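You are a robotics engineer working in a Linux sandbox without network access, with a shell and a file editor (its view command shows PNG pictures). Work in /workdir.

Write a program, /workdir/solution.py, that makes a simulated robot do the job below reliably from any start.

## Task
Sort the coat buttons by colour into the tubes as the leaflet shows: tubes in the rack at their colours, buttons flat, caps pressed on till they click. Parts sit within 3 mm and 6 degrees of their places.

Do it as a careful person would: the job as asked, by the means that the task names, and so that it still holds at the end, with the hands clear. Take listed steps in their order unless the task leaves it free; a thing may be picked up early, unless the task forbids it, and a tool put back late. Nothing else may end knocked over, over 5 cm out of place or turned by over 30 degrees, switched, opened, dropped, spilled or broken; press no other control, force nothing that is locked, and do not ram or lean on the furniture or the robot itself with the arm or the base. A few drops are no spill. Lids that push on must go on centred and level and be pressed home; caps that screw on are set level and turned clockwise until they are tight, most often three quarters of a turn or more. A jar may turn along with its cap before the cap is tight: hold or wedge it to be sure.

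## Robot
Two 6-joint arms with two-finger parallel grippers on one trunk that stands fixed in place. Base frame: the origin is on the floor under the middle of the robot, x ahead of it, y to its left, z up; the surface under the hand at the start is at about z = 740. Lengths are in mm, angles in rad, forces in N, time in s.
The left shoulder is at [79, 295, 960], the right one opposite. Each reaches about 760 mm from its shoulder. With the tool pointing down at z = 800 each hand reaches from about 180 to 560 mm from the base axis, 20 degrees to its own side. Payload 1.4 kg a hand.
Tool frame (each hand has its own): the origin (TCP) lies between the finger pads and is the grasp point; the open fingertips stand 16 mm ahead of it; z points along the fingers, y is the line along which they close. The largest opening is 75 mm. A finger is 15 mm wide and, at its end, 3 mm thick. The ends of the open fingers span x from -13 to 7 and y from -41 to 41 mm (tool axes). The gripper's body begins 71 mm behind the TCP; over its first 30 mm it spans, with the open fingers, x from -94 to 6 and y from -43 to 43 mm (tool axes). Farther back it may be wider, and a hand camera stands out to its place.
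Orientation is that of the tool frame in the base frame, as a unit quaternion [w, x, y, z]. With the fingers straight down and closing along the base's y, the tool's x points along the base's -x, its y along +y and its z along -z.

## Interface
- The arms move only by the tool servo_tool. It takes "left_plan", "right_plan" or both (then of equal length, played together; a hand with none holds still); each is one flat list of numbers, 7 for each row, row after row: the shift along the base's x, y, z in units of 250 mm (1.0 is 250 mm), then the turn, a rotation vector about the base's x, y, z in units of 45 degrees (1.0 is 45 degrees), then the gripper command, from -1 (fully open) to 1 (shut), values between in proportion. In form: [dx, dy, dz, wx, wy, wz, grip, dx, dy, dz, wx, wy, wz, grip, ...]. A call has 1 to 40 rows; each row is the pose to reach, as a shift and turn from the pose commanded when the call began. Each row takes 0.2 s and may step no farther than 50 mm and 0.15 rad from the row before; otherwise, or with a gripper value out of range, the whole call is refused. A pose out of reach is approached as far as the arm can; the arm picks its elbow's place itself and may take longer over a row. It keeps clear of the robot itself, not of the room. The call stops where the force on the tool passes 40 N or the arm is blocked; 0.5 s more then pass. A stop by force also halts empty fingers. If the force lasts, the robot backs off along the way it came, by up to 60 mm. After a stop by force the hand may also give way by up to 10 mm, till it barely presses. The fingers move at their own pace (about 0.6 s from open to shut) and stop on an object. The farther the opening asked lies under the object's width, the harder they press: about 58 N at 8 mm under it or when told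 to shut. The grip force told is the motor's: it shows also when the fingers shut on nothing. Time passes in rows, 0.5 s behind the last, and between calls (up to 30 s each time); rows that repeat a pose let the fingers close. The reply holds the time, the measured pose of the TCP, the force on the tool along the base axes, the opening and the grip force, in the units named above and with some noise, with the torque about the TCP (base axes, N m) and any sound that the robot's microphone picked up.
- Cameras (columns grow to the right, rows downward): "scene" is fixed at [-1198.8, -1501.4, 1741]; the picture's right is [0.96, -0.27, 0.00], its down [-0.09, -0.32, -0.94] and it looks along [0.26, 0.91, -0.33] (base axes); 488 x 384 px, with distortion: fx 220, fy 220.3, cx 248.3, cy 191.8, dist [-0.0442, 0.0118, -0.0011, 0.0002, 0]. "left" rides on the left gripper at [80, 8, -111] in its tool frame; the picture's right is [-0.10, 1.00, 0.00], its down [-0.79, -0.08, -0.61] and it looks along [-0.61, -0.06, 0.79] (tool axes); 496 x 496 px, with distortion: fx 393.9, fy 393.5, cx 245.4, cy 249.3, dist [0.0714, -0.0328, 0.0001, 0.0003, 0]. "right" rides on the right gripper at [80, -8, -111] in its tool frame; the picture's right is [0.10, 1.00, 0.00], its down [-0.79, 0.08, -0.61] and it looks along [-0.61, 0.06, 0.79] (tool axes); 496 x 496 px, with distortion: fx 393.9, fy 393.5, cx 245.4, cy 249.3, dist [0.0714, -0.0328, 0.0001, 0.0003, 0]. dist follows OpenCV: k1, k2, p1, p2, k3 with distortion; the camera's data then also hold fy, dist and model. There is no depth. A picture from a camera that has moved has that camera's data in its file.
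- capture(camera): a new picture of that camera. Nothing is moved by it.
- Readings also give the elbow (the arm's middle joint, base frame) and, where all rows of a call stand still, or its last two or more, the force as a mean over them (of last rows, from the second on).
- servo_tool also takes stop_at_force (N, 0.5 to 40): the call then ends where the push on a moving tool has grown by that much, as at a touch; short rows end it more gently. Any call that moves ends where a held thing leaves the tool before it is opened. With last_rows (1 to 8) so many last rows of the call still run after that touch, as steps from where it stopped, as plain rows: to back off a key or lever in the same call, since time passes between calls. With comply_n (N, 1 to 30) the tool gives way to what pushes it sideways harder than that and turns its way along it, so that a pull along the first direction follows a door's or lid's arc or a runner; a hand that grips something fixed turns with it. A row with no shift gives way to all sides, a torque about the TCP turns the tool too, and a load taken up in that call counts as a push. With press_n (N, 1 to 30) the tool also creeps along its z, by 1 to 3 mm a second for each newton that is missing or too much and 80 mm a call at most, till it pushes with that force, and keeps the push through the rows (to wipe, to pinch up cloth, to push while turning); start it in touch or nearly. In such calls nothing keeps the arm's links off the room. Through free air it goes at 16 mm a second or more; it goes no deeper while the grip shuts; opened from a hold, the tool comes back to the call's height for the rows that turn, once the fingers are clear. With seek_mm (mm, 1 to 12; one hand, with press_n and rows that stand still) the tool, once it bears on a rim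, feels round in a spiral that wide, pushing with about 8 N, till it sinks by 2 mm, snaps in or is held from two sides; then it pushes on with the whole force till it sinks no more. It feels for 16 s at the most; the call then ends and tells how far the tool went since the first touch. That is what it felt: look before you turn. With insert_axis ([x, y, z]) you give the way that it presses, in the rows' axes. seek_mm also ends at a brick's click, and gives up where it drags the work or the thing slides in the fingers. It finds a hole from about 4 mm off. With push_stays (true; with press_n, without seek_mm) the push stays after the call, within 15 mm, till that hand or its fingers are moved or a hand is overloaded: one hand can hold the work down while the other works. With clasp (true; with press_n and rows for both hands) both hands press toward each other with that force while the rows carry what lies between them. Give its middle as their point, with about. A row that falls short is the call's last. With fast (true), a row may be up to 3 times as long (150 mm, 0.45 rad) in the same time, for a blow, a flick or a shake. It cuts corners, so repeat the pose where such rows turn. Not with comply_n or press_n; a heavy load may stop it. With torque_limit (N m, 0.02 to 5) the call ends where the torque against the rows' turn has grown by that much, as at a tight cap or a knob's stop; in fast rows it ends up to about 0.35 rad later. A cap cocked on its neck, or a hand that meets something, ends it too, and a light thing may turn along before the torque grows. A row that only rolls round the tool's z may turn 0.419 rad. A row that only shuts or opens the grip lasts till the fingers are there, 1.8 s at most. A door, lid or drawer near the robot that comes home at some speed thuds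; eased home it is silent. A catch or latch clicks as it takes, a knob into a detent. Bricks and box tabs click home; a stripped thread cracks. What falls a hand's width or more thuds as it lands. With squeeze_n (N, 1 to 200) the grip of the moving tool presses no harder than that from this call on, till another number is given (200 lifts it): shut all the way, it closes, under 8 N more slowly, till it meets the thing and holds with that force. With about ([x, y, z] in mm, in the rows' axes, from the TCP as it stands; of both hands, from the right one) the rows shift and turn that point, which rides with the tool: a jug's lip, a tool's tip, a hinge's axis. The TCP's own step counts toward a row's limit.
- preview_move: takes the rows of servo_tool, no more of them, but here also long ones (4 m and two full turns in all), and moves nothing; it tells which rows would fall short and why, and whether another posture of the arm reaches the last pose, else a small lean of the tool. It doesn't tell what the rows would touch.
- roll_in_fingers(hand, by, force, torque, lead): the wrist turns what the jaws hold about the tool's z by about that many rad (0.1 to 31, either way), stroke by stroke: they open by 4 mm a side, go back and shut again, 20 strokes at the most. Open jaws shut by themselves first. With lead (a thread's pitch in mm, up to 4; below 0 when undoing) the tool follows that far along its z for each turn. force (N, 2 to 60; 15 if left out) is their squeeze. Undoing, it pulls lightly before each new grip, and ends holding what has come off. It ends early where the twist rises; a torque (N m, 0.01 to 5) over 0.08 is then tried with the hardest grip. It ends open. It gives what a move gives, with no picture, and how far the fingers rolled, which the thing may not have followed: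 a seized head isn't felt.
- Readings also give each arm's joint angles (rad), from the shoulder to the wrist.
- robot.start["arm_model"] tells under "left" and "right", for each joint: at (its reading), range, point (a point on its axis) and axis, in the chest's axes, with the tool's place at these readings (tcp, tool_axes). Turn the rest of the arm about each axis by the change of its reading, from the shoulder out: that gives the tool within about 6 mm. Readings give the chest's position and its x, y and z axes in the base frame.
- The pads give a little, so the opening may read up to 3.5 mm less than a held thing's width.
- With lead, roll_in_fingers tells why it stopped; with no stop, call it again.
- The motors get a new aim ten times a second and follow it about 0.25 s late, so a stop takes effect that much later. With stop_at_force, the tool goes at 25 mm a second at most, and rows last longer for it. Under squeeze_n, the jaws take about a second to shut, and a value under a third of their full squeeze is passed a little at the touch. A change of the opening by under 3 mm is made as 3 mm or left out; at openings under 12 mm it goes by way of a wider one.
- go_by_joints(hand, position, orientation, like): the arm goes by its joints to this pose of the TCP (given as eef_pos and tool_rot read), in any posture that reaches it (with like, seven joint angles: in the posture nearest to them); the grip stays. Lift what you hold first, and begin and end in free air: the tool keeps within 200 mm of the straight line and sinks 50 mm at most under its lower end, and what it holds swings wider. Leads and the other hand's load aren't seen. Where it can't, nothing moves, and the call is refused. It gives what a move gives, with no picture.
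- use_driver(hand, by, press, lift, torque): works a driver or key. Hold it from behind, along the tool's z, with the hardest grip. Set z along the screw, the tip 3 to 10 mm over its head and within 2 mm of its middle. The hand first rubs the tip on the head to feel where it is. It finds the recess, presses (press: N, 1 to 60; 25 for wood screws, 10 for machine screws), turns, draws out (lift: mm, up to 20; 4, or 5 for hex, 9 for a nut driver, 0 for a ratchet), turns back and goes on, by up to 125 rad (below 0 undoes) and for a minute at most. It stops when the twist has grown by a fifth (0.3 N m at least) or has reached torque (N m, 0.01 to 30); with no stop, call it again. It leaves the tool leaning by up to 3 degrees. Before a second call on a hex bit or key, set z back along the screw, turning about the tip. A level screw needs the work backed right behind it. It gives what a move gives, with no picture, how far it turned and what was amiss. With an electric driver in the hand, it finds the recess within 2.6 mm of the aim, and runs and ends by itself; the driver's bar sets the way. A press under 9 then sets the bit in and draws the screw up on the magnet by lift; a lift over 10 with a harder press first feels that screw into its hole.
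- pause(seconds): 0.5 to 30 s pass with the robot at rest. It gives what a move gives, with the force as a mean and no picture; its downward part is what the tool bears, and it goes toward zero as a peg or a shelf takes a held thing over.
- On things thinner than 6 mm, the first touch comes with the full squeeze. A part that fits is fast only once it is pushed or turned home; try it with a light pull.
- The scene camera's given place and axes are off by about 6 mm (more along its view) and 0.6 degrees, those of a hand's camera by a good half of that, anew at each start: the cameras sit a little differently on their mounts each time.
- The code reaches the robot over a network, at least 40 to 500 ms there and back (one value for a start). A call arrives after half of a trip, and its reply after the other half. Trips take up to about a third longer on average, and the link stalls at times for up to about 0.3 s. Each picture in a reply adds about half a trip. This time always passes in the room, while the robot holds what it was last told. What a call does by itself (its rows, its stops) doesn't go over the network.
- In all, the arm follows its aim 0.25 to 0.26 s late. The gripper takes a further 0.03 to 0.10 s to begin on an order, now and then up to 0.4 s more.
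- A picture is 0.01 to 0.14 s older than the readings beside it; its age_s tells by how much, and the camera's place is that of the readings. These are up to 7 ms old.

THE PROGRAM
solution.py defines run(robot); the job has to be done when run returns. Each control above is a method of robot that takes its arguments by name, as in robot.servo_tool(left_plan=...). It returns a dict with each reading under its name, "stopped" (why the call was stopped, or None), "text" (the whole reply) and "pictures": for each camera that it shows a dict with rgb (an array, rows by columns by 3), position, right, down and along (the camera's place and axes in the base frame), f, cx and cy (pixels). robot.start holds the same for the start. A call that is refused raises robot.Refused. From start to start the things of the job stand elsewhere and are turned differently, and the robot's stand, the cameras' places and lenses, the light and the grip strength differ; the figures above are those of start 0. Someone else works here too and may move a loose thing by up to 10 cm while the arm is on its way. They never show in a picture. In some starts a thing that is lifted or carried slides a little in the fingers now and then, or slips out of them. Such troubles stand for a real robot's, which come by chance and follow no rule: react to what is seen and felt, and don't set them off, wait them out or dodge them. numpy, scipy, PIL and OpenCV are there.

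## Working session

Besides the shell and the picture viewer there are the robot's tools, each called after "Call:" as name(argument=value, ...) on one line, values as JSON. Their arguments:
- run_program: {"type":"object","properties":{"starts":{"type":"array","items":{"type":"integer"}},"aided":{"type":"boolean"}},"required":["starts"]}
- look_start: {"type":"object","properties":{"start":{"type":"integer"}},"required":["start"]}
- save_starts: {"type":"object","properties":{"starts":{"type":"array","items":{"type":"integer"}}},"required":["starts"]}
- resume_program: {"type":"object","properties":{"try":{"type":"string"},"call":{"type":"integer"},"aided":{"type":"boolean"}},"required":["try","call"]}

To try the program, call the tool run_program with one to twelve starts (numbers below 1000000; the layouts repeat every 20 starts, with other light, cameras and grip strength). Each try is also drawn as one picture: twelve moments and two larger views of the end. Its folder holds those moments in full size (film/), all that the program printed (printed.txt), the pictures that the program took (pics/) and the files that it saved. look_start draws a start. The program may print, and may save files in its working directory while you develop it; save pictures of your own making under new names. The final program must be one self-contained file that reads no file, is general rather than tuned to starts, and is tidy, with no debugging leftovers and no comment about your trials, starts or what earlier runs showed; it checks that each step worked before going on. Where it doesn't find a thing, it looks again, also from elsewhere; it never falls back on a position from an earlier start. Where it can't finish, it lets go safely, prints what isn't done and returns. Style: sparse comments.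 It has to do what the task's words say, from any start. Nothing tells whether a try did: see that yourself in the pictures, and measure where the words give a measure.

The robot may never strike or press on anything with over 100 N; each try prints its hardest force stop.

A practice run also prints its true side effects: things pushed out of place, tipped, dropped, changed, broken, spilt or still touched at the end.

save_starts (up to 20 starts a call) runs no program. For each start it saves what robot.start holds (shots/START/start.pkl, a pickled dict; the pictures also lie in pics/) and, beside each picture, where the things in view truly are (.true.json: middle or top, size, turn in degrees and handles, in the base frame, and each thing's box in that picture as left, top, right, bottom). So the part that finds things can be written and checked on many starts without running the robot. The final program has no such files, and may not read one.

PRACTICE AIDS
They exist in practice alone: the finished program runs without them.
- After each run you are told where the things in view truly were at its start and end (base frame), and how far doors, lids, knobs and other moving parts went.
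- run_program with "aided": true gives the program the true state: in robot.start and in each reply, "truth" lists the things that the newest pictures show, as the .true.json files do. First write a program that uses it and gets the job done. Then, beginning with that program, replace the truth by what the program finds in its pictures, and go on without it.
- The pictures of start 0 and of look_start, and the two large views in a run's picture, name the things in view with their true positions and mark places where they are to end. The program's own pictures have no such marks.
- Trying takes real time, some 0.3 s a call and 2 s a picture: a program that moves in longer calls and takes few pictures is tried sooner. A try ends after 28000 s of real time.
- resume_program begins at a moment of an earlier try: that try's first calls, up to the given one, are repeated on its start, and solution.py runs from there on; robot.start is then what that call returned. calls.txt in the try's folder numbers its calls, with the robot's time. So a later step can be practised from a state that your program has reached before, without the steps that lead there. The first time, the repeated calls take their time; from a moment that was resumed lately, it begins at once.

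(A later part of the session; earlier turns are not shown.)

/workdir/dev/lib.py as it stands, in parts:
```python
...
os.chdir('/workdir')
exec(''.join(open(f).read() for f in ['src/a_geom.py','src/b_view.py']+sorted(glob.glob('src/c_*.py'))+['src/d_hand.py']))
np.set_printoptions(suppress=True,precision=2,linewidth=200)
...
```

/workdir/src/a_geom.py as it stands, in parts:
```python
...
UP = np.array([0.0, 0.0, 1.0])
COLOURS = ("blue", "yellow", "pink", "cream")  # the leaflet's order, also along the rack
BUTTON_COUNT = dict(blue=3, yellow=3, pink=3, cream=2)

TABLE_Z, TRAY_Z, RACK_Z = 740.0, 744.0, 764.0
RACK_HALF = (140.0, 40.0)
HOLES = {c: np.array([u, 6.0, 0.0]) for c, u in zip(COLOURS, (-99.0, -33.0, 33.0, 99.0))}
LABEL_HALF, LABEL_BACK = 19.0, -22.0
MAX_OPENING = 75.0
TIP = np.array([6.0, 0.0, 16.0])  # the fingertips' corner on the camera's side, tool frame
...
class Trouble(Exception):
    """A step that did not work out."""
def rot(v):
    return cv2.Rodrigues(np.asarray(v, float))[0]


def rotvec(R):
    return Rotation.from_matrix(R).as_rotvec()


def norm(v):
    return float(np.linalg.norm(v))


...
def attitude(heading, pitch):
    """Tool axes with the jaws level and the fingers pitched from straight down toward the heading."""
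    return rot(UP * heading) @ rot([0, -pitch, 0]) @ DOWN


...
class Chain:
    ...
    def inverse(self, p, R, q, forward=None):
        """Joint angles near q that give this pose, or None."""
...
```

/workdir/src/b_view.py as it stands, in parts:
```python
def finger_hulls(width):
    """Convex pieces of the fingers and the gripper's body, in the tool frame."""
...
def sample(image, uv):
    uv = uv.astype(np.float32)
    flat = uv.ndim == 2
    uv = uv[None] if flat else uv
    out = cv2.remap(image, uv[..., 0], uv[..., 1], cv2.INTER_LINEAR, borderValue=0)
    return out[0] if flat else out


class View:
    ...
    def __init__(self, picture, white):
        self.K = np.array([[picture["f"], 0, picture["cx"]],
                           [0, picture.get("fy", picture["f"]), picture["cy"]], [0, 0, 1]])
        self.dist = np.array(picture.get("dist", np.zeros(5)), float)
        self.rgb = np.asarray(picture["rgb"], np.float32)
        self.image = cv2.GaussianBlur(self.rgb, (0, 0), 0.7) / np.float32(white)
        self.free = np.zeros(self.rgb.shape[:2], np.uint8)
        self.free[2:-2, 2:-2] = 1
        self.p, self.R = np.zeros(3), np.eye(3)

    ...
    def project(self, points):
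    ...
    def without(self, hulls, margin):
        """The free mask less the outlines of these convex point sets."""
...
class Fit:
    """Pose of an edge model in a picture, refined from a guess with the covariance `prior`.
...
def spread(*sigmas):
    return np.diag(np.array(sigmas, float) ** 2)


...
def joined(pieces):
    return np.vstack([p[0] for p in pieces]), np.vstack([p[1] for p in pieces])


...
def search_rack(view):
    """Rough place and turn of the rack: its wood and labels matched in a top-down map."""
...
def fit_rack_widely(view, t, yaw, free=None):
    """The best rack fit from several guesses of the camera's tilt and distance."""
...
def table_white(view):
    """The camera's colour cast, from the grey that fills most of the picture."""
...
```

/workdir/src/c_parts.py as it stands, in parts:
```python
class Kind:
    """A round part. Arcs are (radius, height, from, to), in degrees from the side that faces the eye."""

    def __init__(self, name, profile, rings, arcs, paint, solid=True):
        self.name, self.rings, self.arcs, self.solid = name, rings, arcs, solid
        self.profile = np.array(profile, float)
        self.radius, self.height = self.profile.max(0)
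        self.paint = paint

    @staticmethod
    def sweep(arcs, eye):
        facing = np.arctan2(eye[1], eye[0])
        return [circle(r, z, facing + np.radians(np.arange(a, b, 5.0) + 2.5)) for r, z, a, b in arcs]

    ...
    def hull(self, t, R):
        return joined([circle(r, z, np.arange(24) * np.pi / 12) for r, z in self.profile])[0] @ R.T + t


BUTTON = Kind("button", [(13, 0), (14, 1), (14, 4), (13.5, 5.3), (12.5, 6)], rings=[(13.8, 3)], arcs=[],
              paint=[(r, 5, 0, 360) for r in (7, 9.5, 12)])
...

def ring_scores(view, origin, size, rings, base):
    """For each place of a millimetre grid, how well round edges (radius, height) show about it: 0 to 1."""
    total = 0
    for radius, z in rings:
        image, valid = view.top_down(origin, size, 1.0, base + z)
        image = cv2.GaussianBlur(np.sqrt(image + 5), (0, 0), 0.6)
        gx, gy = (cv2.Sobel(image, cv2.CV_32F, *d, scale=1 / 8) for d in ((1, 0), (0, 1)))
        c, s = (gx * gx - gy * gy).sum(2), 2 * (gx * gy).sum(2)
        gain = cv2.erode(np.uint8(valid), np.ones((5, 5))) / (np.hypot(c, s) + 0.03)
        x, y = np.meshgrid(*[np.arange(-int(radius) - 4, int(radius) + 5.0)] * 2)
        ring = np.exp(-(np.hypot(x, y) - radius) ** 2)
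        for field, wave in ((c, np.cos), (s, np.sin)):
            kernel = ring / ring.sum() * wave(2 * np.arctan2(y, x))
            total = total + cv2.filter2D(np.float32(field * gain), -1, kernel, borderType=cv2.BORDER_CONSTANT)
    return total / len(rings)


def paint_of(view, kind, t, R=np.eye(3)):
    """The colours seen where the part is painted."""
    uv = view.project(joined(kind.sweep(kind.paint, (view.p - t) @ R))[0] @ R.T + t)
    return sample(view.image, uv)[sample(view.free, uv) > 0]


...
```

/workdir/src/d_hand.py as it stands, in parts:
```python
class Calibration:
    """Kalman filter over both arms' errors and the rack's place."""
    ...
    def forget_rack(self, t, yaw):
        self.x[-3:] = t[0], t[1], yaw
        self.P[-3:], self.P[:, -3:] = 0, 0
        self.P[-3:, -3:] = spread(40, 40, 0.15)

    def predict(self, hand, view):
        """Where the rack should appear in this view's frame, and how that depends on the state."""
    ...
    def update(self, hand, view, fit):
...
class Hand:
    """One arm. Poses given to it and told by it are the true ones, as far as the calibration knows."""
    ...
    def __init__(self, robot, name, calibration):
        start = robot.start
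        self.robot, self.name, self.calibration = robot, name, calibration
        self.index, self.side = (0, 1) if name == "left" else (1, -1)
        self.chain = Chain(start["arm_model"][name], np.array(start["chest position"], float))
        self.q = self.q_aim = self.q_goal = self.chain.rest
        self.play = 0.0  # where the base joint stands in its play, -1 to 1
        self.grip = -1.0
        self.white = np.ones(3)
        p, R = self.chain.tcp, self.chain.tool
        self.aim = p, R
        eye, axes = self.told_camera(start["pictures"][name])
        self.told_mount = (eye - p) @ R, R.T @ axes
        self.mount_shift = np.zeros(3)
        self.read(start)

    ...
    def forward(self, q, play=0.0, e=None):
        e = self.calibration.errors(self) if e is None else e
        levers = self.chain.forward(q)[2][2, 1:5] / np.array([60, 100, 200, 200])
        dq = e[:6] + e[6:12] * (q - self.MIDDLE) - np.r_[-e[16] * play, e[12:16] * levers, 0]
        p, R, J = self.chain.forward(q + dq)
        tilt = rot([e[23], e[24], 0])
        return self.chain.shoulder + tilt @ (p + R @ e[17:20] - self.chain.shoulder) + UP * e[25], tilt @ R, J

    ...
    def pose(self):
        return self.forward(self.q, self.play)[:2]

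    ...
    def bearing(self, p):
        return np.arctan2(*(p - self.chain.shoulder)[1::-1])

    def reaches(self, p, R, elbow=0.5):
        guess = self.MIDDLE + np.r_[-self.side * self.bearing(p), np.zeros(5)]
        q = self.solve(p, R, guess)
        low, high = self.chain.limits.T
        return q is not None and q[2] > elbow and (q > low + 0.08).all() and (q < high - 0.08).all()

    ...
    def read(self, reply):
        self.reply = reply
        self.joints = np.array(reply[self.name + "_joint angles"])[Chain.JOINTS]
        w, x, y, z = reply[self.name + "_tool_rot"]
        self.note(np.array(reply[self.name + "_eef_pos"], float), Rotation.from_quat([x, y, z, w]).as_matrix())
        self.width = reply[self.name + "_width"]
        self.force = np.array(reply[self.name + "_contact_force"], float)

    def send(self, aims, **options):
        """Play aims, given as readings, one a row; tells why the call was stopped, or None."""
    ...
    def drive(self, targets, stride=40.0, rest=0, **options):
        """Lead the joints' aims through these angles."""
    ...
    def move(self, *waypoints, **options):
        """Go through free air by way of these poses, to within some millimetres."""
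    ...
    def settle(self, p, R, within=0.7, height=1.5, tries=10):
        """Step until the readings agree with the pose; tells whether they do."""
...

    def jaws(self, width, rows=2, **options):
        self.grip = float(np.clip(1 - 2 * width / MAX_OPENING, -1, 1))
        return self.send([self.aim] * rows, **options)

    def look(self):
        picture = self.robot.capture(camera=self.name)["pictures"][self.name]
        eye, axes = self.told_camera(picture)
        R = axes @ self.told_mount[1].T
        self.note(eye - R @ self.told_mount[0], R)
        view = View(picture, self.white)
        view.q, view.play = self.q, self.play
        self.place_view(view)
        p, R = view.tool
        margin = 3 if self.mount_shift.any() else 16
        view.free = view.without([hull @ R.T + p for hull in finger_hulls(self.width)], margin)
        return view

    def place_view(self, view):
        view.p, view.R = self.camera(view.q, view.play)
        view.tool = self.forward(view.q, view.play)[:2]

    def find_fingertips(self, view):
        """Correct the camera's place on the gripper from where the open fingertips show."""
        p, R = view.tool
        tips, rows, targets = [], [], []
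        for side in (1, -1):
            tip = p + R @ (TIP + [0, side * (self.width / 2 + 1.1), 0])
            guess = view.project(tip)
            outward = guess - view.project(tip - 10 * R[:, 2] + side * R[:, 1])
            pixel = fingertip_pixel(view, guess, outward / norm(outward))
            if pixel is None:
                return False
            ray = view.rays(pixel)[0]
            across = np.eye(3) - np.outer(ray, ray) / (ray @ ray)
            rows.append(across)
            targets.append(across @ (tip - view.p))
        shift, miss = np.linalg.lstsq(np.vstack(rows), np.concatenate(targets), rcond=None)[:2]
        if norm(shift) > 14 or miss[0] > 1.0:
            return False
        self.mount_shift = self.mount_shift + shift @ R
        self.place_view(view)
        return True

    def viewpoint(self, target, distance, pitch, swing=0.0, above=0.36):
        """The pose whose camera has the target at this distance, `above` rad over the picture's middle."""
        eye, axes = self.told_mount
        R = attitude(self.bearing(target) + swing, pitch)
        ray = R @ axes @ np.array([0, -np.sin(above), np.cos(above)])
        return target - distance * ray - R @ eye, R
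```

```bash
cd /workdir && python3 - <<'E'
s=open('src/c_parts.py').read()
a=s.index("def paint_of"); 
s=s[:a]+'''class Part:
    """A part with the middle of its foot at t and its axes R."""

    def __init__(self, kind, colour, t, R=np.eye(3)):
        self.kind, self.colour, self.t, self.R = kind, colour, t, R

    def __str__(self):
        return f"{self.colour} {self.kind.name}"


def tint_of(view, kind, t, R=np.eye(3)):
    """Hue in degrees and saturation where the part's colour shows best; gloss whitens the rest."""
    uv = view.project(joined(kind.sweep(kind.paint, (view.p - t) @ R))[0] @ R.T + t)
    paint = sample(view.image, uv)[sample(view.free, uv) > 0] + 3
    if len(paint) < 8:
        return 0.0, 0.0
    saturation = 1 - paint.min(1) / paint.max(1)
    best = np.median(paint[saturation >= np.percentile(saturation, 70)], 0)
    return tuple(cv2.cvtColor(np.float32([[best]]), cv2.COLOR_RGB2HSV)[0, 0, :2])


def colour_of(view, kind, t, R=np.eye(3)):
    hue, saturation = tint_of(view, kind, t, R)
    if 205 < hue < 260 and saturation > 0.3:
        return "blue"
    if hue > 305 and saturation > 0.25:
        return "pink"
    if 15 < hue < 85 and saturation > 0.07:
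        return "yellow" if saturation > 0.47 else "cream"
    return None


def find_parts(view, kind, middle, reach, base=TRAY_Z, height_error=2.0):
    """Parts of one kind that stand upright about this place, the clearest first."""
    origin = np.asarray(middle[:2]) - reach - 30
    scores = ring_scores(view, origin, (2 * reach + 61,) * 2, kind.rings, base)
    peaks = np.argwhere((scores == cv2.dilate(scores, np.ones((25, 25)))) & (scores > kind.least))
    parts = []
    for j, i in sorted(peaks, key=lambda at: -scores[tuple(at)]):
        fit = Fit(view, kind.edges, np.r_[origin + (i, j), base], np.eye(3),
                  spread(3, 3, height_error, 0.005, 0.005, 0.001), start=2.5)
        colour = colour_of(view, kind, fit.t)
        dbg('cand', kind=kind.name, score=scores[j, i], share=fit.share, seen=fit.seen, t=fit.t, tint=tint_of(view, kind, fit.t), colour=colour, dist=norm(view.p - fit.t))  #dbg
        if colour and fit.seen > 0.6 and fit.share > (0.4 if kind.solid else 0.65):
            parts.append(Part(kind, colour, fit.t))
    return parts

'''
s=s.replace('''    def __init__(self, name, profile, rings, arcs, paint, solid=True):
        self.name, self.rings, self.arcs, self.solid = name, rings, arcs, solid
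        self.profile = np.array(profile, float)
        self.radius, self.height = self.profile.max(0)
        self.paint = paint
''','''    def __init__(self, name, profile, rings, least, arcs, paint, grip_height, squeeze, solid=True):
        self.name, self.profile, self.solid = name, np.array(profile, float), solid
        self.radius, self.height = self.profile.max(0)
        self.rings, self.least, self.arcs, self.paint = rings, least, arcs, paint
        self.grip_height, self.squeeze = grip_height, squeeze
''')
a=s.index("BUTTON = Kind"); b=s.index("def ring_scores")
s=s[:a]+'''BUTTON = Kind("button", [(13, 0), (14, 1), (14, 4), (13.5, 5.3), (12.5, 6)], rings=[(13.8, 3)], least=0.72,
              arcs=[], paint=[(8, 5, 0, 360), (12, 5.5, 0, 360), (14, 3.5, -60, 60)], grip_height=2.8, squeeze=30)
TUBE = Kind("tube", [(17.75, 0), (17.75, 38)], rings=[(17.5, 38), (15, 38), (17.75, 17.5), (17.5, 1)], least=0.36,
            arcs=[(17.75, 38, 70, 290), (14.8, 38, 0, 360), (17.85, 14.5, -70, 70), (17.85, 20.5, -70, 70)],
            paint=[(17.85, 17.5, -50, 50)], grip_height=24, squeeze=15, solid=False)
CAP = Kind("cap", [(21.5, 0), (21.5, 12.8), (19.4, 15)], rings=[(21.3, 13), (21.3, 4)], least=0.68,
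           arcs=[(21.5, 12.8, -70, 70), (19.4, 15, -80, 80)],
           paint=[(10, 15, 0, 360), (20.4, 14, -90, 90), (21.5, 9, -60, 60)], grip_height=5, squeeze=20)


'''+s[b:]
open('src/c_parts.py','w').write(s)
s=open('src/a_geom.py').read()
s=s.replace("TABLE_Z, TRAY_Z, RACK_Z = 740.0, 744.0, 764.0","TABLE_Z, TRAY_Z, RACK_Z = 740.0, 744.0, 764.0\nHOLE_DEPTH, TUBE_FLOOR, CAP_DEPTH = 12.0, 2.0, 13.0\nCARRY_Z = 812.0  # a carried part's foot clears capped tubes at this height")
open('src/a_geom.py','w').write(s)
s=open('src/d_hand.py').read()
s=s.replace('''        self.mount_shift = np.zeros(3)
''','''        self.mount_shift, self.mount_shifts = np.zeros(3), []
        self.held = None  # a part, placed in the tool frame
''')
s=s.replace('''        self.mount_shift = self.mount_shift + shift @ R
''','''        self.mount_shifts.append(self.mount_shift + shift @ R)
        self.mount_shift = np.median(self.mount_shifts, 0)
''')
s=s.replace('''        view.free = view.without([hull @ R.T + p for hull in finger_hulls(self.width)], margin)
''','''        view.free = view.without([hull @ R.T + p for hull in finger_hulls(self.width)], margin)
        dbg('view', hand=self, view=view)  #dbg
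''')
open('src/d_hand.py','w').write(s)
E
cat > src/e_job.py <<'E'

def grip_point(pitch):
    """Where a part's axis should cross the fingers' ends: nearer their low corner when they lean."""
    return np.array([1.5 + 3 * min(1, pitch / 0.35), 0, 16])


class Job:
    SURVEY = [(250, 300, 985, 0, 0), (310, 250, 1020, 0, 0.15), (300, 350, 1020, 0, 0.13), (410, 300, 1020, 0, 0.2),
              (235, 220, 985, -0.2, 0), (400, 190, 1020, -0.2, 0.2), (420, 390, 1000, 0, 0.2),
              (300, 110, 1000, -0.6, 0.1), (400, 70, 1000, -0.5, 0.2), (250, 430, 985, 0.4, 0)]

    def __init__(self, robot):
        self.calibration = Calibration()
        self.left, self.right = self.hands = [Hand(robot, name, self.calibration) for name in ("left", "right")]
        self.loose = []
        self.in_rack = {}  # colour: how many buttons its tube holds
        self.capped = set()

    # The rack

    def hole(self, colour, rack=None):
        t, R = rack or self.calibration.rack()
        return t + R @ HOLES[colour] - UP * HOLE_DEPTH

    def see_rack(self, hand, view, widely=False):
        """Find the rack in this view and learn from it; gives its pose as this view has it, or None."""
        t, R, H = self.calibration.predict(hand, view)
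        hidden = [CAP.hull(self.hole(c, (t, R)) + UP * z, R) for c in self.in_rack for z in (12, 25)]
        if hand.held:
            p, Q = view.tool
            hidden.append(hand.held.kind.hull(p + Q @ hand.held.t, Q @ hand.held.R))
        if widely:
            score, guess, yaw = search_rack(view)
            if score < 0.3:
                return None
            fit = fit_rack_widely(view, guess, yaw)
        else:
            prior = H @ self.calibration.P @ H.T + spread(1.5, 1.5, 1, 0.006, 0.006, 0.008)
            fit = Fit(view, rack_model, t, R, prior, start=10, free=view.without(hidden, 3))
        dbg('rack', count=fit.count, share=fit.share, dt=fit.t - t, dr=np.degrees(rotvec(fit.R @ R.T)))  #dbg
        if fit.count < 50 or fit.share < 0.75:
            return None
        if widely and not (self.calibration.P[-1, -1] < 0.5 and norm(fit.t - t) < 45 and not hand.calibrated):
            self.calibration.forget_rack(fit.t, np.arctan2(fit.R[1, 0], fit.R[0, 0]))
        self.calibration.update(hand, view, fit)
        p, Q = view.p, view.R
        hand.place_view(view)
        return view.p + view.R @ Q.T @ (fit.t - p), view.R @ Q.T @ fit.R

    def view_from(self, hand, target, distance, pitch, swing=0.0):
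        for more in np.arange(0, 0.7, 0.06):
            p, R = hand.viewpoint(target, distance, pitch + more, swing)
            if hand.reaches(p, R):
                self.travel(hand, p, R)
                return hand.look()
        return None

    def find_rack(self, hand):
        for x, y in ((335, 85), (270, 130), (400, 110), (300, 0)):
            self.travel(hand, np.array([x, hand.side * y, 1025.0]), attitude(-hand.side * 0.66, 0.19))
            view = hand.look()
            if not hand.calibrated:
                hand.white = table_white(view)
                view.image /= np.float32(hand.white / view.white)
                hand.find_fingertips(view)
            score, t, _ = search_rack(view)
            view = score > 0.2 and self.view_from(hand, t, 300, 0)
            if view and self.see_rack(hand, view, widely=True):
                return
        raise Trouble("the rack is not to be seen")

    def calibrate(self, hand):
        self.find_rack(hand)
        for distance, pitch, swing in ((250, 0.5, 0), (240, 0.15, 0.7), (240, 0.15, -0.7), (190, 0.3, 0)):
            view = self.view_from(hand, self.calibration.rack()[0], distance, pitch, swing)
            if view:
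                hand.find_fingertips(view)
                if not self.see_rack(hand, view):
                    self.find_rack(hand)
        hand.calibrated = True

    # Moving about

    def lowest(self, hand, p, R):
        """Height of the lowest point of the hand and its load in this pose."""
        tips = (p + R @ TIP)[2]
        return min(tips, (p + R @ hand.held.t)[2]) if hand.held else tips

    def travel(self, hand, p, R):
        """Go to a pose, crossing the table high enough to clear all that stands on it."""
        other = self.hands[1 - hand.index]
        if not other.parked:
            self.park(other)
        hand.parked = False
        here = hand.forward(hand.q_goal)[:2]
        way = []
        if norm((p - here[0])[:2]) > 30:
            for a, A in (here, (p, R)):
                if self.lowest(hand, a, A) < CARRY_Z - 1:
                    way.append((a + UP * (CARRY_Z - self.lowest(hand, a, A)), A))
        stopped = hand.move(*way, (p, R), rest=1)
        if stopped:
            raise Trouble(f"the {hand.name} arm was stopped: {stopped}")

    def park(self, hand):
        hand.parked = True
        p, R = hand.pose()
        rise = max(0, CARRY_Z + 10 - self.lowest(hand, p, R))
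        hand.move((p + UP * rise, R), (np.array([250.0, hand.side * 330, 980]), attitude(0, 0)))

    # Loose parts

    def survey(self, hand, kinds, enough):
        """Look over one side of the table; a part counts once it is seen at one place from two viewpoints."""
        self.loose = [part for part in self.loose if part.kind not in kinds]
        sightings = []
        for x, y, z, heading, pitch in self.SURVEY:
            self.travel(hand, np.array([x, hand.side * y, z], float), attitude(hand.side * heading, pitch))
            view = hand.look()
            middle = view.p + rot(UP * hand.side * heading) @ [240, 0, 0]
            found = [part for kind in kinds for part in find_parts(view, kind, middle, 230)]
            for part in found:
                twin = any(old.kind is part.kind and old.colour == part.colour and norm(old.t - part.t) < 7
                           for old in sightings)
                known = any(norm((old.t - part.t)[:2]) < 20 for old in self.loose)
                if twin and not known and not self.is_in_rack(part.t):
                    self.loose.append(part)
            sightings += found
            if enough():
                break
        dbg('print', text='loose ' + ', '.join(f'{p} {p.t[:2].round()}' for p in self.loose if p.kind in kinds))  #dbg

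    def is_in_rack(self, t):
        origin, R = self.calibration.rack()
        return (np.abs((t - origin) @ R)[:2] < np.array(RACK_HALF) + 5).all()

    def among_loose(self, kind, colour=None):
        return [part for part in self.loose if part.kind is kind and colour in (None, part.colour)]

    def to_do(self, kind):
        if kind is BUTTON:
            return sum(BUTTON_COUNT.values()) - sum(self.in_rack.values())
        return len(COLOURS) - len(self.in_rack if kind is TUBE else self.capped)

    def locate(self, kind, colour):
        kinds = (BUTTON,) if kind is BUTTON else (TUBE, CAP)
        for hand in self.hands[::1 if kind is BUTTON else -1]:
            if not self.among_loose(kind, colour):
                self.survey(hand, kinds, lambda: all(len(self.among_loose(k)) >= self.to_do(k) for k in kinds))
        if not self.among_loose(kind, colour):
            raise Trouble(f"no loose {colour} {kind.name} is to be seen")
        return self.among_loose(kind, colour)[0]

    # Taking a part

    def grip_pose(self, kind, t, heading, pitch):
        R = attitude(heading, pitch)
        return t + UP * kind.grip_height - R @ grip_point(pitch), R

    def heading_for(self, hand, kind, t, pitch, elbow, others=()):
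        """A heading in which the hand reaches a part at t, and above it, with the fingers clear of others."""
        for swing in (0, 0.3, -0.3, 0.6, -0.6, 0.9, -0.9, 1.3, -1.3):
            heading = hand.bearing(t) + swing
            p, R = self.grip_pose(kind, t, heading, pitch)
            fingers = [t + side * (kind.radius + 8) * R[:, 1] for side in (1, -1)]
            if (all(norm((f - o.t)[:2]) > o.kind.radius + 8 for f in fingers for o in others)
                    and hand.reaches(p, R, elbow) and hand.reaches(p + UP * (CARRY_Z + 15 - t[2]), R, 0.35)):
                return heading
        return None

    def plan(self, part, goal):
        """The hand and the least pitch with which a part can be both taken and set down level."""
        others = [o for o in self.loose if o is not part]
        plans = []
        for hand in self.hands:
            for pitch in np.arange(0, 0.9, 0.04):
                elbow = 1.0 - pitch * 0.7
                p, R = self.grip_pose(part.kind, goal, hand.bearing(goal), pitch)
                if hand.reaches(p, R, elbow) and hand.reaches(p + UP * (CARRY_Z + 15 - goal[2]), R, 0.35):
                    heading = self.heading_for(hand, part.kind, part.t, pitch, elbow, others)
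                    if heading is not None:
                        plans.append((pitch, hand, heading))
                        break
        if not plans:
            raise Trouble(f"the {part} is out of reach")
        return min(plans, key=lambda plan: plan[0])

    def see_again(self, hand, part, base, height_error=2.0, reach=25):
        found = [p for p in find_parts(hand.look(), part.kind, part.t, reach, base, height_error)
                 if norm((p.t - part.t)[:2]) < reach]
        if not found or found[0].colour != part.colour:
            self.loose.remove(part)
            raise Trouble(f"the {part} is not where it was")
        dbg('print', text=f'  see {part} {found[0].t - part.t} z {found[0].t[2]:.1f}')  #dbg
        part.t = found[0].t

    def feel_down(self, hand, depth=10.0):
        """Lower the aim until the hand rests on something; tells whether it does."""
        for _ in range(6):
            before = hand.pose()[0][2]
            hand.shift(-UP * depth / 2)
            dbg('print', text=f'    feel {hand.pose()[0][2] - before:.1f} F {hand.force}')  #dbg
            if before - hand.pose()[0][2] < 0.6 and hand.lead()[2] < -depth:
                return True
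        return False

    def pick(self, part, goal):
        kind = part.kind
        pitch, hand, heading = self.plan(part, goal)
        dbg('print', text=f'pick {part} {hand.name} pitch {np.degrees(pitch):.0f} swing {heading - hand.bearing(part.t):.1f}')  #dbg
        p, R = self.grip_pose(kind, part.t, heading, pitch)
        hand.set_jaws(2 * kind.radius + 16)
        self.travel(hand, p + UP * ((775 if kind is BUTTON else 802) - (p + R @ TIP)[2]), R)
        self.see_again(hand, part, TRAY_Z, 3.0)
        p, R = self.grip_pose(kind, part.t, heading, pitch)
        if kind is CAP:
            hand.step(p + UP * 22, R)
            self.see_again(hand, part, part.t[2], 3.0)
            p, R = self.grip_pose(kind, part.t, heading, pitch)
        for above in (18, 9, 3):
            hand.step(p + UP * above, R)
        if kind is BUTTON:
            hand.step(p, R)
            self.feel_down(hand)
            floor = self.lowest(hand, *hand.pose())
            dbg('print', text=f'  floor {floor:.1f}')  #dbg
            self.see_again(hand, part, floor, 0.3)
            p, R = self.grip_pose(kind, np.r_[part.t[:2], floor], heading, pitch)
            hand.relax()
            hand.settle(p, R, within=1.0, height=0.5, tries=15)
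        else:
            hand.settle(p, R, within=1.0, height=1.5)
        hand.jaws(0, rows=6, squeeze_n=kind.squeeze)
        p1, R = hand.pose()
        dbg('print', text=f'  grip miss {(p1 - p) @ rot(UP * heading)} width {hand.width} F {hand.reply[hand.name + "_gripper_force"]}')  #dbg
        self.loose.remove(part)
        if not -4.5 < hand.width - 2 * kind.radius < 1.5:
            hand.jaws(2 * kind.radius + 16)
            raise Trouble(f"the {part} was missed")
        hand.held = Part(kind, part.colour, (part.t - p1) @ R * [1, 0, 1], R.T)
        return hand

    # Setting a part down

    def see_held(self, hand, view):
        held = hand.held
        p, R = view.tool
        prior = np.kron(np.eye(2), R) @ spread(1.5, 0.7, 1.0, 0.01, 0.03, 0.01) @ np.kron(np.eye(2), R).T
        fit = Fit(view, held.kind.edges, p + R @ held.t, R @ held.R, prior, start=5)
        dbg('print', text=f'  held {(fit.t - p) @ R - held.t} tilt {np.degrees(fit.x[3:] @ R)} share {fit.share:.2f} seen {fit.seen:.2f}')  #dbg
        return (fit.t - p) @ R, R.T @ fit.R

    def see_tube(self, view, colour, rack, hand):
        p, Q = view.tool
        hidden = [hand.held.kind.hull(p + Q @ hand.held.t, Q @ hand.held.R)] if hand.held else []
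        return Fit(view, TUBE.edges, self.hole(colour, rack), rack[1], spread(0.7, 0.7, 0.4, 0.01, 0.01, 0.001),
                   start=2.5, free=view.without(hidden, 2))

    def carry_pose(self, hand, t):
        up = hand.held.R[:, 2]
        R = attitude(hand.bearing(t), np.arctan2(-up[0], -up[2]))
        return t - R @ hand.held.t, R

    def aim(self, hand, colour, height, first=False):
        """Look at the load and at its place; gives the pose that has its foot this high over the hole's floor."""
        view = hand.look()
        rack = self.see_rack(hand, view)
        if rack is None:
            raise Trouble("the rack is not where it was")
        t, R = self.see_held(hand, view)
        if first:
            hand.held.t = t
        target = self.hole(colour, rack)
        if hand.held.kind is not TUBE:
            fit = self.see_tube(view, colour, rack, hand)
            dbg('print', text=f'  tube {fit.x[:3] @ rot(UP * hand.bearing(target))} tilt {np.degrees(fit.x[3:5])} share {fit.share:.2f} seen {fit.seen:.2f}')  #dbg
            target = fit.t + fit.R[:, 2] * TUBE.height - UP * TUBE.height
        p, R = self.carry_pose(hand, target + UP * height)
        dbg('print', text=f'  aim off {(hand.pose()[0] - p) @ rot(UP * hand.bearing(target))}')  #dbg
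        return p, R

    def bring(self, hand, colour, height):
        self.travel(hand, *self.carry_pose(hand, self.hole(colour) + UP * (CARRY_Z - RACK_Z + HOLE_DEPTH)))
        return self.aim(hand, colour, height, True)

    def let_go(self, hand):
        hand.jaws(2 * hand.held.kind.radius + 14, rows=3)
        hand.held = None
        hand.relax()

    def put_tube(self, colour):
        hand = self.pick(self.locate(TUBE, colour), self.hole(colour))
        p, R = self.bring(hand, colour, 0)
        for above in (35, 22):
            hand.step(p + UP * above, R)
        p, R = self.aim(hand, colour, 0)
        hand.settle(p + UP * 16, R, within=0.8, height=2.5)
        for above in (11, 5, 0):
            hand.step(p + UP * above, R)
            dbg('print', text=f'    in {hand.pose()[0] - p}')  #dbg
        self.feel_down(hand, 7)
        dbg('print', text=f'  seated {hand.pose()[0] - p}')  #dbg
        self.let_go(hand)
        self.in_rack[colour] = 0
        hand.move((p + UP * 45, R))
        view = hand.look()
        rack = self.see_rack(hand, view)
        fit = self.see_tube(view, colour, rack, hand)
        dbg('print', text=f'  check {fit.x[:3]} tilt {np.degrees(fit.x[3:5])} share {fit.share:.2f}')  #dbg

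    def put_button(self, colour):
        hand = self.pick(self.locate(BUTTON, colour), self.hole(colour) + UP * TUBE.height)
        p, R = self.bring(hand, colour, TUBE.height)
        for above in (12, 6):
            hand.step(p + UP * above, R)
        hand.settle(p + UP * 3, R, within=1.0)
        p, R = self.aim(hand, colour, TUBE.height)
        ok = hand.settle(p + UP * 1.5, R, within=0.4, height=1.0, tries=15)
        p, R = self.aim(hand, colour, TUBE.height)
        self.let_go(hand)
        dbg('print', text=f'  drop {ok} {hand.reply.get("sound")}')  #dbg
        self.in_rack[colour] += 1
        hand.move((p + UP * 30, R))
        hand.look()
        dbg('truth', near=self.hole(colour))  #dbg

    def put_cap(self, colour):
        hand = self.pick(self.locate(CAP, colour), self.hole(colour) + UP * (TUBE.height - CAP_DEPTH))
        p, R = self.bring(hand, colour, TUBE.height)
        for above in (12, 6):
            hand.step(p + UP * above, R)
        p, R = self.aim(hand, colour, TUBE.height)
        hand.settle(p + UP * 2, R, within=0.6, height=1.0)
        for k in range(14):
            hand.shift(-UP * 4)
            dbg('print', text=f'    cap {(hand.pose()[0] - p) @ rot(UP * hand.bearing(p))} lead {hand.lead()[2]:.0f} F {hand.force @ rot(UP * hand.bearing(p))} {hand.reply["stopped"]} {[l for l in hand.reply["text"].split(chr(10)) if "ound" in l or "lick" in l]}')  #dbg
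            if hand.reply["stopped"] or "click" in hand.reply["text"]:
                break
        hand.relax()
        self.let_go(hand)
        self.capped.add(colour)
        hand.move((p + UP * 30, R))
        hand.look()
        dbg('truth', near=self.hole(colour))  #dbg

    def run(self):
        for hand in self.hands:
            self.park(hand)
        for hand in self.hands:
            self.calibrate(hand)
        steps = ([(self.put_tube, c) for c in COLOURS] + [(self.put_button, c) for c in COLOURS for _ in range(BUTTON_COUNT[c])]
                 + [(self.put_cap, c) for c in COLOURS])
        for step, colour in steps:
            for attempt in range(3):
                try:
                    step(colour)
                    break
                except Trouble as trouble:
                    print("TROUBLE", trouble)
                    if any(hand.held for hand in self.hands):
                        return
        for hand in self.hands:
            self.park(hand)


def run(robot):
    Job(robot).run()
E
python3 - <<'E'
s=open('/workdir/src/d_hand.py').read()
a=s.index("    def jaws(self"); b=s.index("    def look(self")
s=s[:a]+'''    def lead(self):
        """How far the aim lies beyond the tool."""
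        return self.aim[0] - self.chain.forward(self.q)[0]

    def shift(self, by, **options):
        """Move the aim, whatever the tool does."""
        q = self.chain.inverse(self.aim[0] + by, self.aim[1], self.q_aim)
        if q is None:
            raise Trouble("a pose is out of reach")
        self.q_goal = self.q_goal + q - self.q_aim
        return self.drive([q], stride=8.0, **options)

    def relax(self):
        """Take the aim back to the tool, so that it presses no more."""
        self.q_goal = self.q
        return self.drive([self.q], stride=12.0)

    def set_jaws(self, width):
        self.grip = float(np.clip(1 - 2 * width / MAX_OPENING, -1, 1))

    def jaws(self, width, rows=3, **options):
        self.set_jaws(width)
        return self.send([self.aim] * rows, **options)

'''+s[b:]
s=s.replace("        self.held = None  #","        self.calibrated = self.parked = False\n        self.held = None  #")
open('/workdir/src/d_hand.py','w').write(s)
s=open('/workdir/src/b_view.py').read()
s=s.replace("        self.image = cv2.GaussianBlur(self.rgb, (0, 0), 0.7) / np.float32(white)\n","        self.white = white\n        self.image = cv2.GaussianBlur(self.rgb, (0, 0), 0.7) / np.float32(white)\n")
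open('/workdir/src/b_view.py','w').write(s)
E
cat > dev/hook.py <<'E'


import pickle as _pickle, os as _os
class _Rec:
    def __init__(s,robot):
        s._r=robot; s.start=robot.start; s.Refused=robot.Refused; s.log=[('start',{},robot.start)]; s.notes=[]; s.truth=robot.start.get('truth'); s.t=0; s.lines=[]; s.pics=0
    def __getattr__(s,name):
        f=getattr(s._r,name)
        def g(**kw):
            o=f(**kw); s.log.append((name,kw,o)); s.truth=o.get('truth',s.truth); s.t=o.get('t',s.t)
            if o.get('stopped'): s.lines.append(f'[{len(s.log)-1}] STOP {o["stopped"]}')
            for l in o['text'].split('\n'):
                if 'sound' in l or 'click' in l or 'thud' in l: s.lines.append(f'[{len(s.log)-1}] HEARD {l}')
            return o
        return g
    def note(s,**kw): kw['call']=len(s.log)-1; s.notes.append(kw)
    def save(s):
        _pickle.dump((s.log,s.notes),open('log.pkl','wb')); open('dbg.txt','w').write('\n'.join(s.lines)+'\n')
def dbg(what,**kw):
    out=lambda t:REC.lines.append(f'[{len(REC.log)-1}] {t}')
    if what=='print': out(kw['text'])
    elif what=='view':
        h,v=kw['hand'],kw['view']
        REC.note(tag='view',p=v.p,R=v.R,tool=v.tool,hand=h.name,w=h.width,white=h.white,free=np.packbits(v.free),rack=h.calibration.rack(),q=v.q,play=v.play,
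                 held=h.held and (h.held.kind.name,h.held.colour,h.held.t.copy(),h.held.R.copy()))
    elif what=='truth':
        out('  TRUTH '+'; '.join(f"{t['name'][:12]} {t['centre']} tilt {t['tilt']}" for t in (REC.truth or []) if norm(np.array(t['centre'])[:2]-kw['near'][:2])<32 and 'rack' not in t['name']))
    else:
        REC.note(tag=what,**kw)
        if what=='rack' and (kw['share']<.85 or norm(kw['dt'])>2.5): out(f"  rack n {kw['count']} share {kw['share']:.2f} dt {kw['dt']} dr {kw['dr']}")
_run=run; _print=print
def print(*a):
    REC.lines.append(f'[{len(REC.log)-1}] PRINT '+' '.join(map(str,a))); _print(*a)
def run(robot):
    global REC
    REC=_Rec(robot); np.set_printoptions(suppress=True,precision=1,linewidth=200,floatmode='fixed')
    try: _run(REC)
    finally: REC.save()
E
cat > dev/mk.sh <<'E'
#!/bin/bash
cd /workdir; cat src/a_geom.py src/b_view.py src/c_*.py src/d_hand.py src/e_job.py "$@" dev/hook.py > solution.py; python3 -m py_compile solution.py; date
E
python3 - <<'E'
s=open('/workdir/dev/lib.py').read()
s=s.replace("+['src/d_hand.py']))","+['src/d_hand.py','src/e_job.py']))\ndbg=lambda *a,**k:None")
s=s.replace("v.n=n;","v.free=v.free if v.free.ndim==2 else np.unpackbits(v.free)[:496*496].reshape(496,496); v.call=n['call']; v.n=n;")
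open('/workdir/dev/lib.py','w').write(s)
E
dev/mk.sh
```

```text
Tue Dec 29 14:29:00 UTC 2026
```

Call:
run_program(starts=[7,8], aided=true)

```text
start 7: the program ran to its end; ended at 306 s after 211 calls; force stops 0; side effects: tube pink is still touched; picture: runs/012_start7/film.png
truly, at the start (base frame, mm): tube rack middle [359.0, 63.0, 752.0], turned 49.0 degrees; blue-banded tube middle [396.0, -165.0, 763.0], turned -91.0 degrees; coat button middle [348.0, 392.0, 747.0], turned -40.0 degrees; coat button middle [431.0, 332.0, 747.0], turned -91.0 degrees; coat button middle [283.0, 286.0, 747.0], turned -91.0 degrees; yellow-banded tube middle [252.0, -162.0, 763.0], turned -91.0 degrees; coat button middle [467.0, 387.0, 747.0], turned -48.0 degrees; coat button middle [316.0, 338.0, 747.0], turned -53.0 degrees; coat button middle [401.0, 276.0, 747.0], turned -12.0 degrees; pink-banded tube middle [468.0, -166.0, 763.0], turned -91.0 degrees; coat button middle [294.0, 397.0, 747.0], turned -38.0 degrees; coat button middle [373.0, 337.0, 747.0], turned -48.0 degrees; coat button middle [454.0, 274.0, 747.0], turned -50.0 degrees; cream-banded tube middle [324.0, -163.0, 763.0], turned -91.0 degrees; coat button middle [410.0, 390.0, 747.0], turned -72.0 degrees; coat button middle [342.0, 279.0, 747.0], turned -94.0 degrees
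truly, at the end (base frame, mm): tube rack middle [359.0, 63.0, 752.0], turned 49.0 degrees; coat button middle [348.0, 392.0, 747.0], turned -40.0 degrees; coat button middle [431.0, 332.0, 747.0], turned -91.0 degrees; coat button middle [283.0, 286.0, 747.0], turned -91.0 degrees; coat button middle [467.0, 387.0, 747.0], turned -48.0 degrees; coat button middle [316.0, 338.0, 747.0], turned -53.0 degrees; coat button middle [401.0, 276.0, 747.0], turned -12.0 degrees; pink-banded tube middle [379.0, 93.0, 836.0], turned -59.0 degrees; coat button middle [294.0, 397.0, 747.0], turned -38.0 degrees; coat button middle [373.0, 337.0, 747.0], turned -48.0 degrees; coat button middle [454.0, 274.0, 747.0], turned -50.0 degrees; coat button middle [410.0, 390.0, 747.0], turned -72.0 degrees; coat button middle [342.0, 279.0, 747.0], turned -94.0 degrees; tube cap middle [323.0, -234.0, 751.0], turned -91.0 degrees; tube cap middle [467.0, -237.0, 751.0], turned -91.0 degrees; tube cap middle [395.0, -236.0, 751.0], turned -91.0 degrees
TROUBLE no loose yellow tube is to be seen
TROUBLE no loose yellow tube is to be seen
TROUBLE no loose yellow tube is to be seen
TROUBLE the rack is not where it was

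start 8: the program ran to its end; ended at 850 s after 660 calls; force stops 1, the hardest at 49 N; side effects: tube cap yellow is still touched; picture: runs/012_start8/film.png
truly, at the start (base frame, mm): tube rack middle [345.0, 8.0, 752.0], turned 170.0 degrees; blue-banded tube middle [466.0, -173.0, 763.0], turned -82.0 degrees; coat button middle [323.0, 337.0, 747.0], turned -37.0 degrees; coat button middle [410.0, 282.0, 747.0], turned -88.0 degrees; yellow-banded tube middle [324.0, -194.0, 763.0], turned -82.0 degrees; coat button middle [443.0, 338.0, 747.0], turned -45.0 degrees; coat button middle [294.0, 282.0, 747.0], turned -50.0 degrees; coat button middle [382.0, 224.0, 747.0], turned -9.0 degrees; coat button middle [351.0, 283.0, 747.0], turned -45.0 degrees; coat button middle [435.0, 225.0, 747.0], turned -47.0 degrees; cream-banded tube middle [395.0, -184.0, 763.0], turned -82.0 degrees; coat button middle [385.0, 338.0, 747.0], turned -69.0 degrees; coat button middle [323.0, 224.0, 747.0], turned -91.0 degrees; tube cap middle [405.0, -254.0, 751.0], turned -82.0 degrees; tube cap middle [548.0, -233.0, 751.0], turned -82.0 degrees; tube cap middle [334.0, -264.0, 751.0], turned -82.0 degrees
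truly, at the end (base frame, mm): tube rack middle [345.0, 13.0, 752.0], turned 171.0 degrees; blue-banded tube middle [443.0, -9.0, 771.0], turned -61.0 degrees; coat button middle [443.0, -8.0, 765.0], turned -84.0 degrees; coat button middle [443.0, -8.0, 759.0], turned -121.0 degrees; yellow-banded tube middle [381.0, 9.0, 777.0], turned -48.0 degrees; coat button middle [376.0, 198.0, 747.0], turned -13.0 degrees; pink-banded tube middle [312.0, 12.0, 771.0], turned -47.0 degrees; coat button middle [345.0, 260.0, 747.0], turned -47.0 degrees; cream-banded tube middle [247.0, 22.0, 771.0], turned -43.0 degrees; coat button middle [247.0, 23.0, 765.0], turned -137.0 degrees; coat button middle [246.0, 23.0, 759.0], turned -141.0 degrees; tube cap middle [443.0, -9.0, 789.0], turned -51.0 degrees; tube cap middle [371.0, -13.0, 806.0], turned -47.0 degrees; tube cap middle [334.0, -264.0, 751.0], turned -82.0 degrees; tube cap middle [477.0, -244.0, 751.0], turned -82.0 degrees; tube tray middle [436.0, -214.0, 746.0], turned -82.0 degrees
TROUBLE the blue button is not where it was
TROUBLE the blue button is not where it was
TROUBLE the blue button is not where it was
TROUBLE the yellow button was missed
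TROUBLE the yellow button was missed
TROUBLE the yellow button is not where it was
TROUBLE the yellow button is not where it was
TROUBLE the yellow button is not where it was
TROUBLE the yellow button is not where it was
TROUBLE the yellow button is not where it was
TROUBLE the yellow button is not where it was
TROUBLE the yellow button is not where it was
TROUBLE the pink button is not where it was
TROUBLE the pink button is not where it was
TROUBLE the pink button is not where it was
TROUBLE the pink button is not where it was
TROUBLE the pink button is not where it was
TROUBLE the pink button is not where it was
TROUBLE the pink button is not where it was
TROUBLE no loose pink button is to be seen
TROUBLE the left arm was stopped: stopped in row 5 (left hand): the force on the tool passed its limit at 49 N (the readings are from after the stop); the commanded pose is now the measured one
TROUBLE the blue cap is not where it was
TROUBLE the rack is not where it was
```

```bash
cd /workdir && cut -c1-170 runs/012_start8/dbg.txt | head -120
```

```text
[6]   rack n 227 share 0.93 dt [338.7   8.6   1.0] dr [  3.6   1.7 168.8]
[19]   rack n 310 share 1.00 dt [-13.5 -27.4  -4.2] dr [-2.8  3.4 -1.5]
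[21]   rack n 303 share 0.97 dt [ 2.5  4.6 -1.6] dr [-0.1  1.0  0.0]
[23]   rack n 314 share 1.00 dt [-1.5 -1.9  1.0] dr [ 0.1 -0.1  0.1]
[35] loose pink cap [ 355.0 -263.0], blue cap [ 426.0 -251.0], yellow cap [ 570.0 -226.0], cream cap [ 497.0 -239.0], yellow tube [ 341.0 -193.0], cream tube [ 411.0 -181
[35] pick blue tube right pitch 9 swing 0.0
[37]   see blue tube [4.1 2.7 1.3] z 745.3
[48]   grip miss [ 0.7 -0.4  0.0] width 34.9 F 13.9
[50]   held [-0.2  0.1  0.9] tilt [ 0.2 -0.1 -0.0] share 0.76 seen 0.81
[50]   aim off [ 2.2 -1.7 63.0]
[53]   held [-0.1  0.0  0.3] tilt [ 0.2 -0.1 -0.0] share 0.89 seen 0.82
[53]   aim off [-3.1 -0.4 18.2]
[60]     in [-0.6 -0.3 11.4]
[61]     in [-0.5 -1.0  7.1]
[62]     in [-0.5 -1.3  0.3]
[63]     feel 0.1 F [-2.9 -1.2  3.0]
[63]   seated [-0.3 -1.2  0.3]
[67]   check [ 0.1 -0.4  0.3] tilt [ 0.2 -0.1] share 1.00
[67] pick yellow tube right pitch 0 swing 0.0
[69]   see yellow tube [ 3.0  3.3 -0.1] z 746.0
[77]   grip miss [-0.3 -0.3 -0.5] width 34.9 F 13.6
[79]   held [ 0.2 -0.2  1.1] tilt [ 0.1 -0.0 -0.0] share 0.85 seen 0.81
[79]   aim off [ 2.0 -1.0 63.7]
[82]   held [-0.3  0.0  0.5] tilt [ 0.1 -0.1  0.0] share 0.93 seen 0.81
[82]   aim off [-3.9 -0.8 21.4]
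[90]     in [-1.1 -0.3 14.0]
[91]     in [-0.8 -0.1 11.0]
[92]     in [-0.1 -0.7  0.6]
[93]     feel -0.1 F [1.0 2.3 5.6]
[93]   seated [-0.2 -0.8  0.5]
[97]   check [ 0.2 -0.0  0.3] tilt [ 0.0 -0.0] share 0.91
[97] pick pink tube right pitch 14 swing 0.0
[99]   see pink tube [1.1 4.5 0.3] z 744.7
[105]   grip miss [ 0.3  0.5 -0.7] width 34.9 F 12.9
[107]   held [ 0.5 -0.1  0.6] tilt [ 0.1 -0.2 -0.0] share 0.71 seen 0.81
[107]   aim off [-7.0  1.5 50.7]
[110]   held [-0.1 -0.0  0.3] tilt [ 0.1 -0.2 -0.0] share 0.69 seen 0.82
[110]   aim off [ 0.6  1.7 22.6]
[113]     in [ 0.4  0.5 13.1]
[114]     in [ 0.0 -0.3 11.7]
[115]     in [-3.1 -3.1  6.6]
[116]     feel -0.1 F [-4.4 -2.4 11.5]
[116]   seated [-2.8 -3.1  6.5]
[120]   check [-0.1 -0.3  0.2] tilt [-0.1 -0.0] share 0.90
[120] pick cream tube right pitch 0 swing 0.0
[122]   see cream tube [3.2 3.1 0.3] z 745.6
[127]   grip miss [-1.1 -0.4 -3.1] width 32.0 F 12.6
[129]   held [-0.4  0.1 -0.2] tilt [ 0.1  0.5 -0.0] share 0.40 seen 0.72
[129]   aim off [ 3.1 -3.8 59.4]
[132]   held [-0.1  0.1 -0.2] tilt [ 0.1 -0.0  0.0] share 0.41 seen 0.71
[132]   aim off [-1.5  0.1 23.7]
[134]     in [-0.8  0.2 12.2]
[135]     in [-0.8 -0.6  5.7]
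[136]     in [-0.6 -0.3  1.6]
[137]     feel -0.1 F [1.9 0.0 5.8]
[137]   seated [-0.6 -0.3  1.5]
[141]   check [-0.3  0.2  0.2] tilt [-0.2 -0.1] share 0.76
[162] loose yellow button [447.0 352.0], yellow button [389.0 237.0], cream button [392.0 352.0], cream button [330.0 235.0], blue button [416.0 295.0], pink button [359.
[162] pick blue button left pitch 11 swing 0.0
[164]   see blue button [ 1.2 -1.0 -2.7] z 741.2
[169]     feel -1.7 F [-1.8  0.3  4.6]
[170]     feel -0.2 F [-2.2  0.3  6.9]
[170]   floor 740.7
[171]   see blue button [ 0.1 -0.2 -0.6] z 740.6
[179]   grip miss [-0.6 -0.3  0.3] width 26.6 F 27.9
[181]   held [-0.2 -0.1  0.1] tilt [-0.0 -0.2  0.0] share 0.56 seen 0.73
[181]   tube [0.1 0.2 0.0] tilt [-0.3 -0.3] share 0.92 seen 0.77
[181]   aim off [-0.2  2.0 25.5]
[185]   held [0.2 0.2 0.6] tilt [ 0.0  2.1 -0.0] share 0.81 seen 0.74
[185]   tube [-0.0  0.1 -0.0] tilt [-0.3 -0.2] share 0.94 seen 0.51
[185]   aim off [-1.1 -0.0  2.9]
[197]   held [0.3 0.2 0.5] tilt [ 0.0  2.1 -0.0] share 0.82 seen 0.74
[197]   tube [-0.0  0.2 -0.0] tilt [-0.3 -0.1] share 0.91 seen 0.47
[197]   aim off [-0.4 -0.4  1.2]
[199]   drop True None
[201]   TRUTH blue-banded  [442.0, -15.0, 771.0] tilt 0; coat button [442.0, -14.0, 759.0] tilt 0
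[201] pick blue button left pitch 11 swing 0.0
[203]   see blue button [-2.0 -0.2 -2.0] z 742.0
[208]     feel -4.1 F [-0.5  0.1  2.6]
[209]     feel -0.4 F [-2.2 -0.7 10.5]
[210]     feel -0.2 F [-2.5  0.3 15.7]
[210]   floor 740.6
[211]   see blue button [ 0.4 -0.3 -1.4] z 740.6
[220]   grip miss [-0.0  0.2  0.2] width 26.6 F 30.0
[222]   held [-0.2 -0.1  0.1] tilt [-0.0 -0.2  0.0] share 0.57 seen 0.74
[222]   tube [-0.0  0.1  0.1] tilt [-0.2 -0.2] share 0.91 seen 0.80
[222]   aim off [ 1.3  6.6 26.2]
[229]   held [ 1.1 -0.1  0.2] tilt [-0.1 -0.6  0.0] share 0.69 seen 0.76
[229]   tube [-0.2  0.1 -0.0] tilt [-0.2  0.0] share 0.94 seen 0.49
[229]   aim off [-1.0 -0.7  1.8]
[233]   held [ 0.9 -0.1  0.4] tilt [-0.0  0.1  0.0] share 0.61 seen 0.74
[233]   tube [-0.2  0.2 -0.0] tilt [-0.2 -0.0] share 0.94 seen 0.52
[233]   aim off [-0.7 -0.7  1.9]
[235]   drop True None
[237]   TRUTH blue-banded  [442.0, -15.0, 771.0] tilt 0; coat button [441.0, -14.0, 765.0] tilt 0; coat button [441.0, -15.0, 759.0] tilt 0
[237] pick blue button left pitch 11 swing 0.0
[239]   see blue button [-4.4  0.8  0.2] z 744.0
[244]     feel 0.0 F [-0.5  1.2  0.6]
[244]   floor 754.3
[245] PRINT TROUBLE the blue button is not where it was
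[265] loose yellow button [391.0 237.0], pink button [358.0 296.0], cream button [329.0 235.0], pink button [444.0 239.0], yellow button [444.0 353.0], cream button [389.
[265] pick blue button left pitch 11 swing 0.0
[267]   see blue button [ 0.4 -0.5 -1.8] z 742.1
[272]     feel -0.0 F [0.7 0.8 1.0]
[272]   floor 756.1
[273] PRINT TROUBLE the blue button is not where it was
[283] loose yellow button [391.0 237.0], pink button [355.0 295.0], cream button [329.0 235.0], pink button [444.0 239.0], yellow button [444.0 353.0], cream button [387.
[283] pick blue button left pitch 11 swing 0.0
[285] PRINT TROUBLE the blue button is not where it was
[285] pick yellow button left pitch 0 swing 0.0
[287]   see yellow button [-1.3 -2.5 -3.2] z 740.7
[292]     feel -3.2 F [ 1.3 -0.1  3.3]
[293]     feel -0.4 F [ 0.4 -0.1  6.1]
[293]   floor 740.7
[294]   see yellow button [-0.2 -0.0  0.0] z 740.7
[311]   grip miss [ 2.2 -2.1  3.8] width 0.0 F 39.2
[312] PRINT TROUBLE the yellow button was missed
[312] pick yellow button left pitch 0 swing 0.0
[314]   see yellow button [  4.3 -11.1  -3.8] z 739.6
[319]     feel -0.3 F [-1.0 -0.2  4.1]
```

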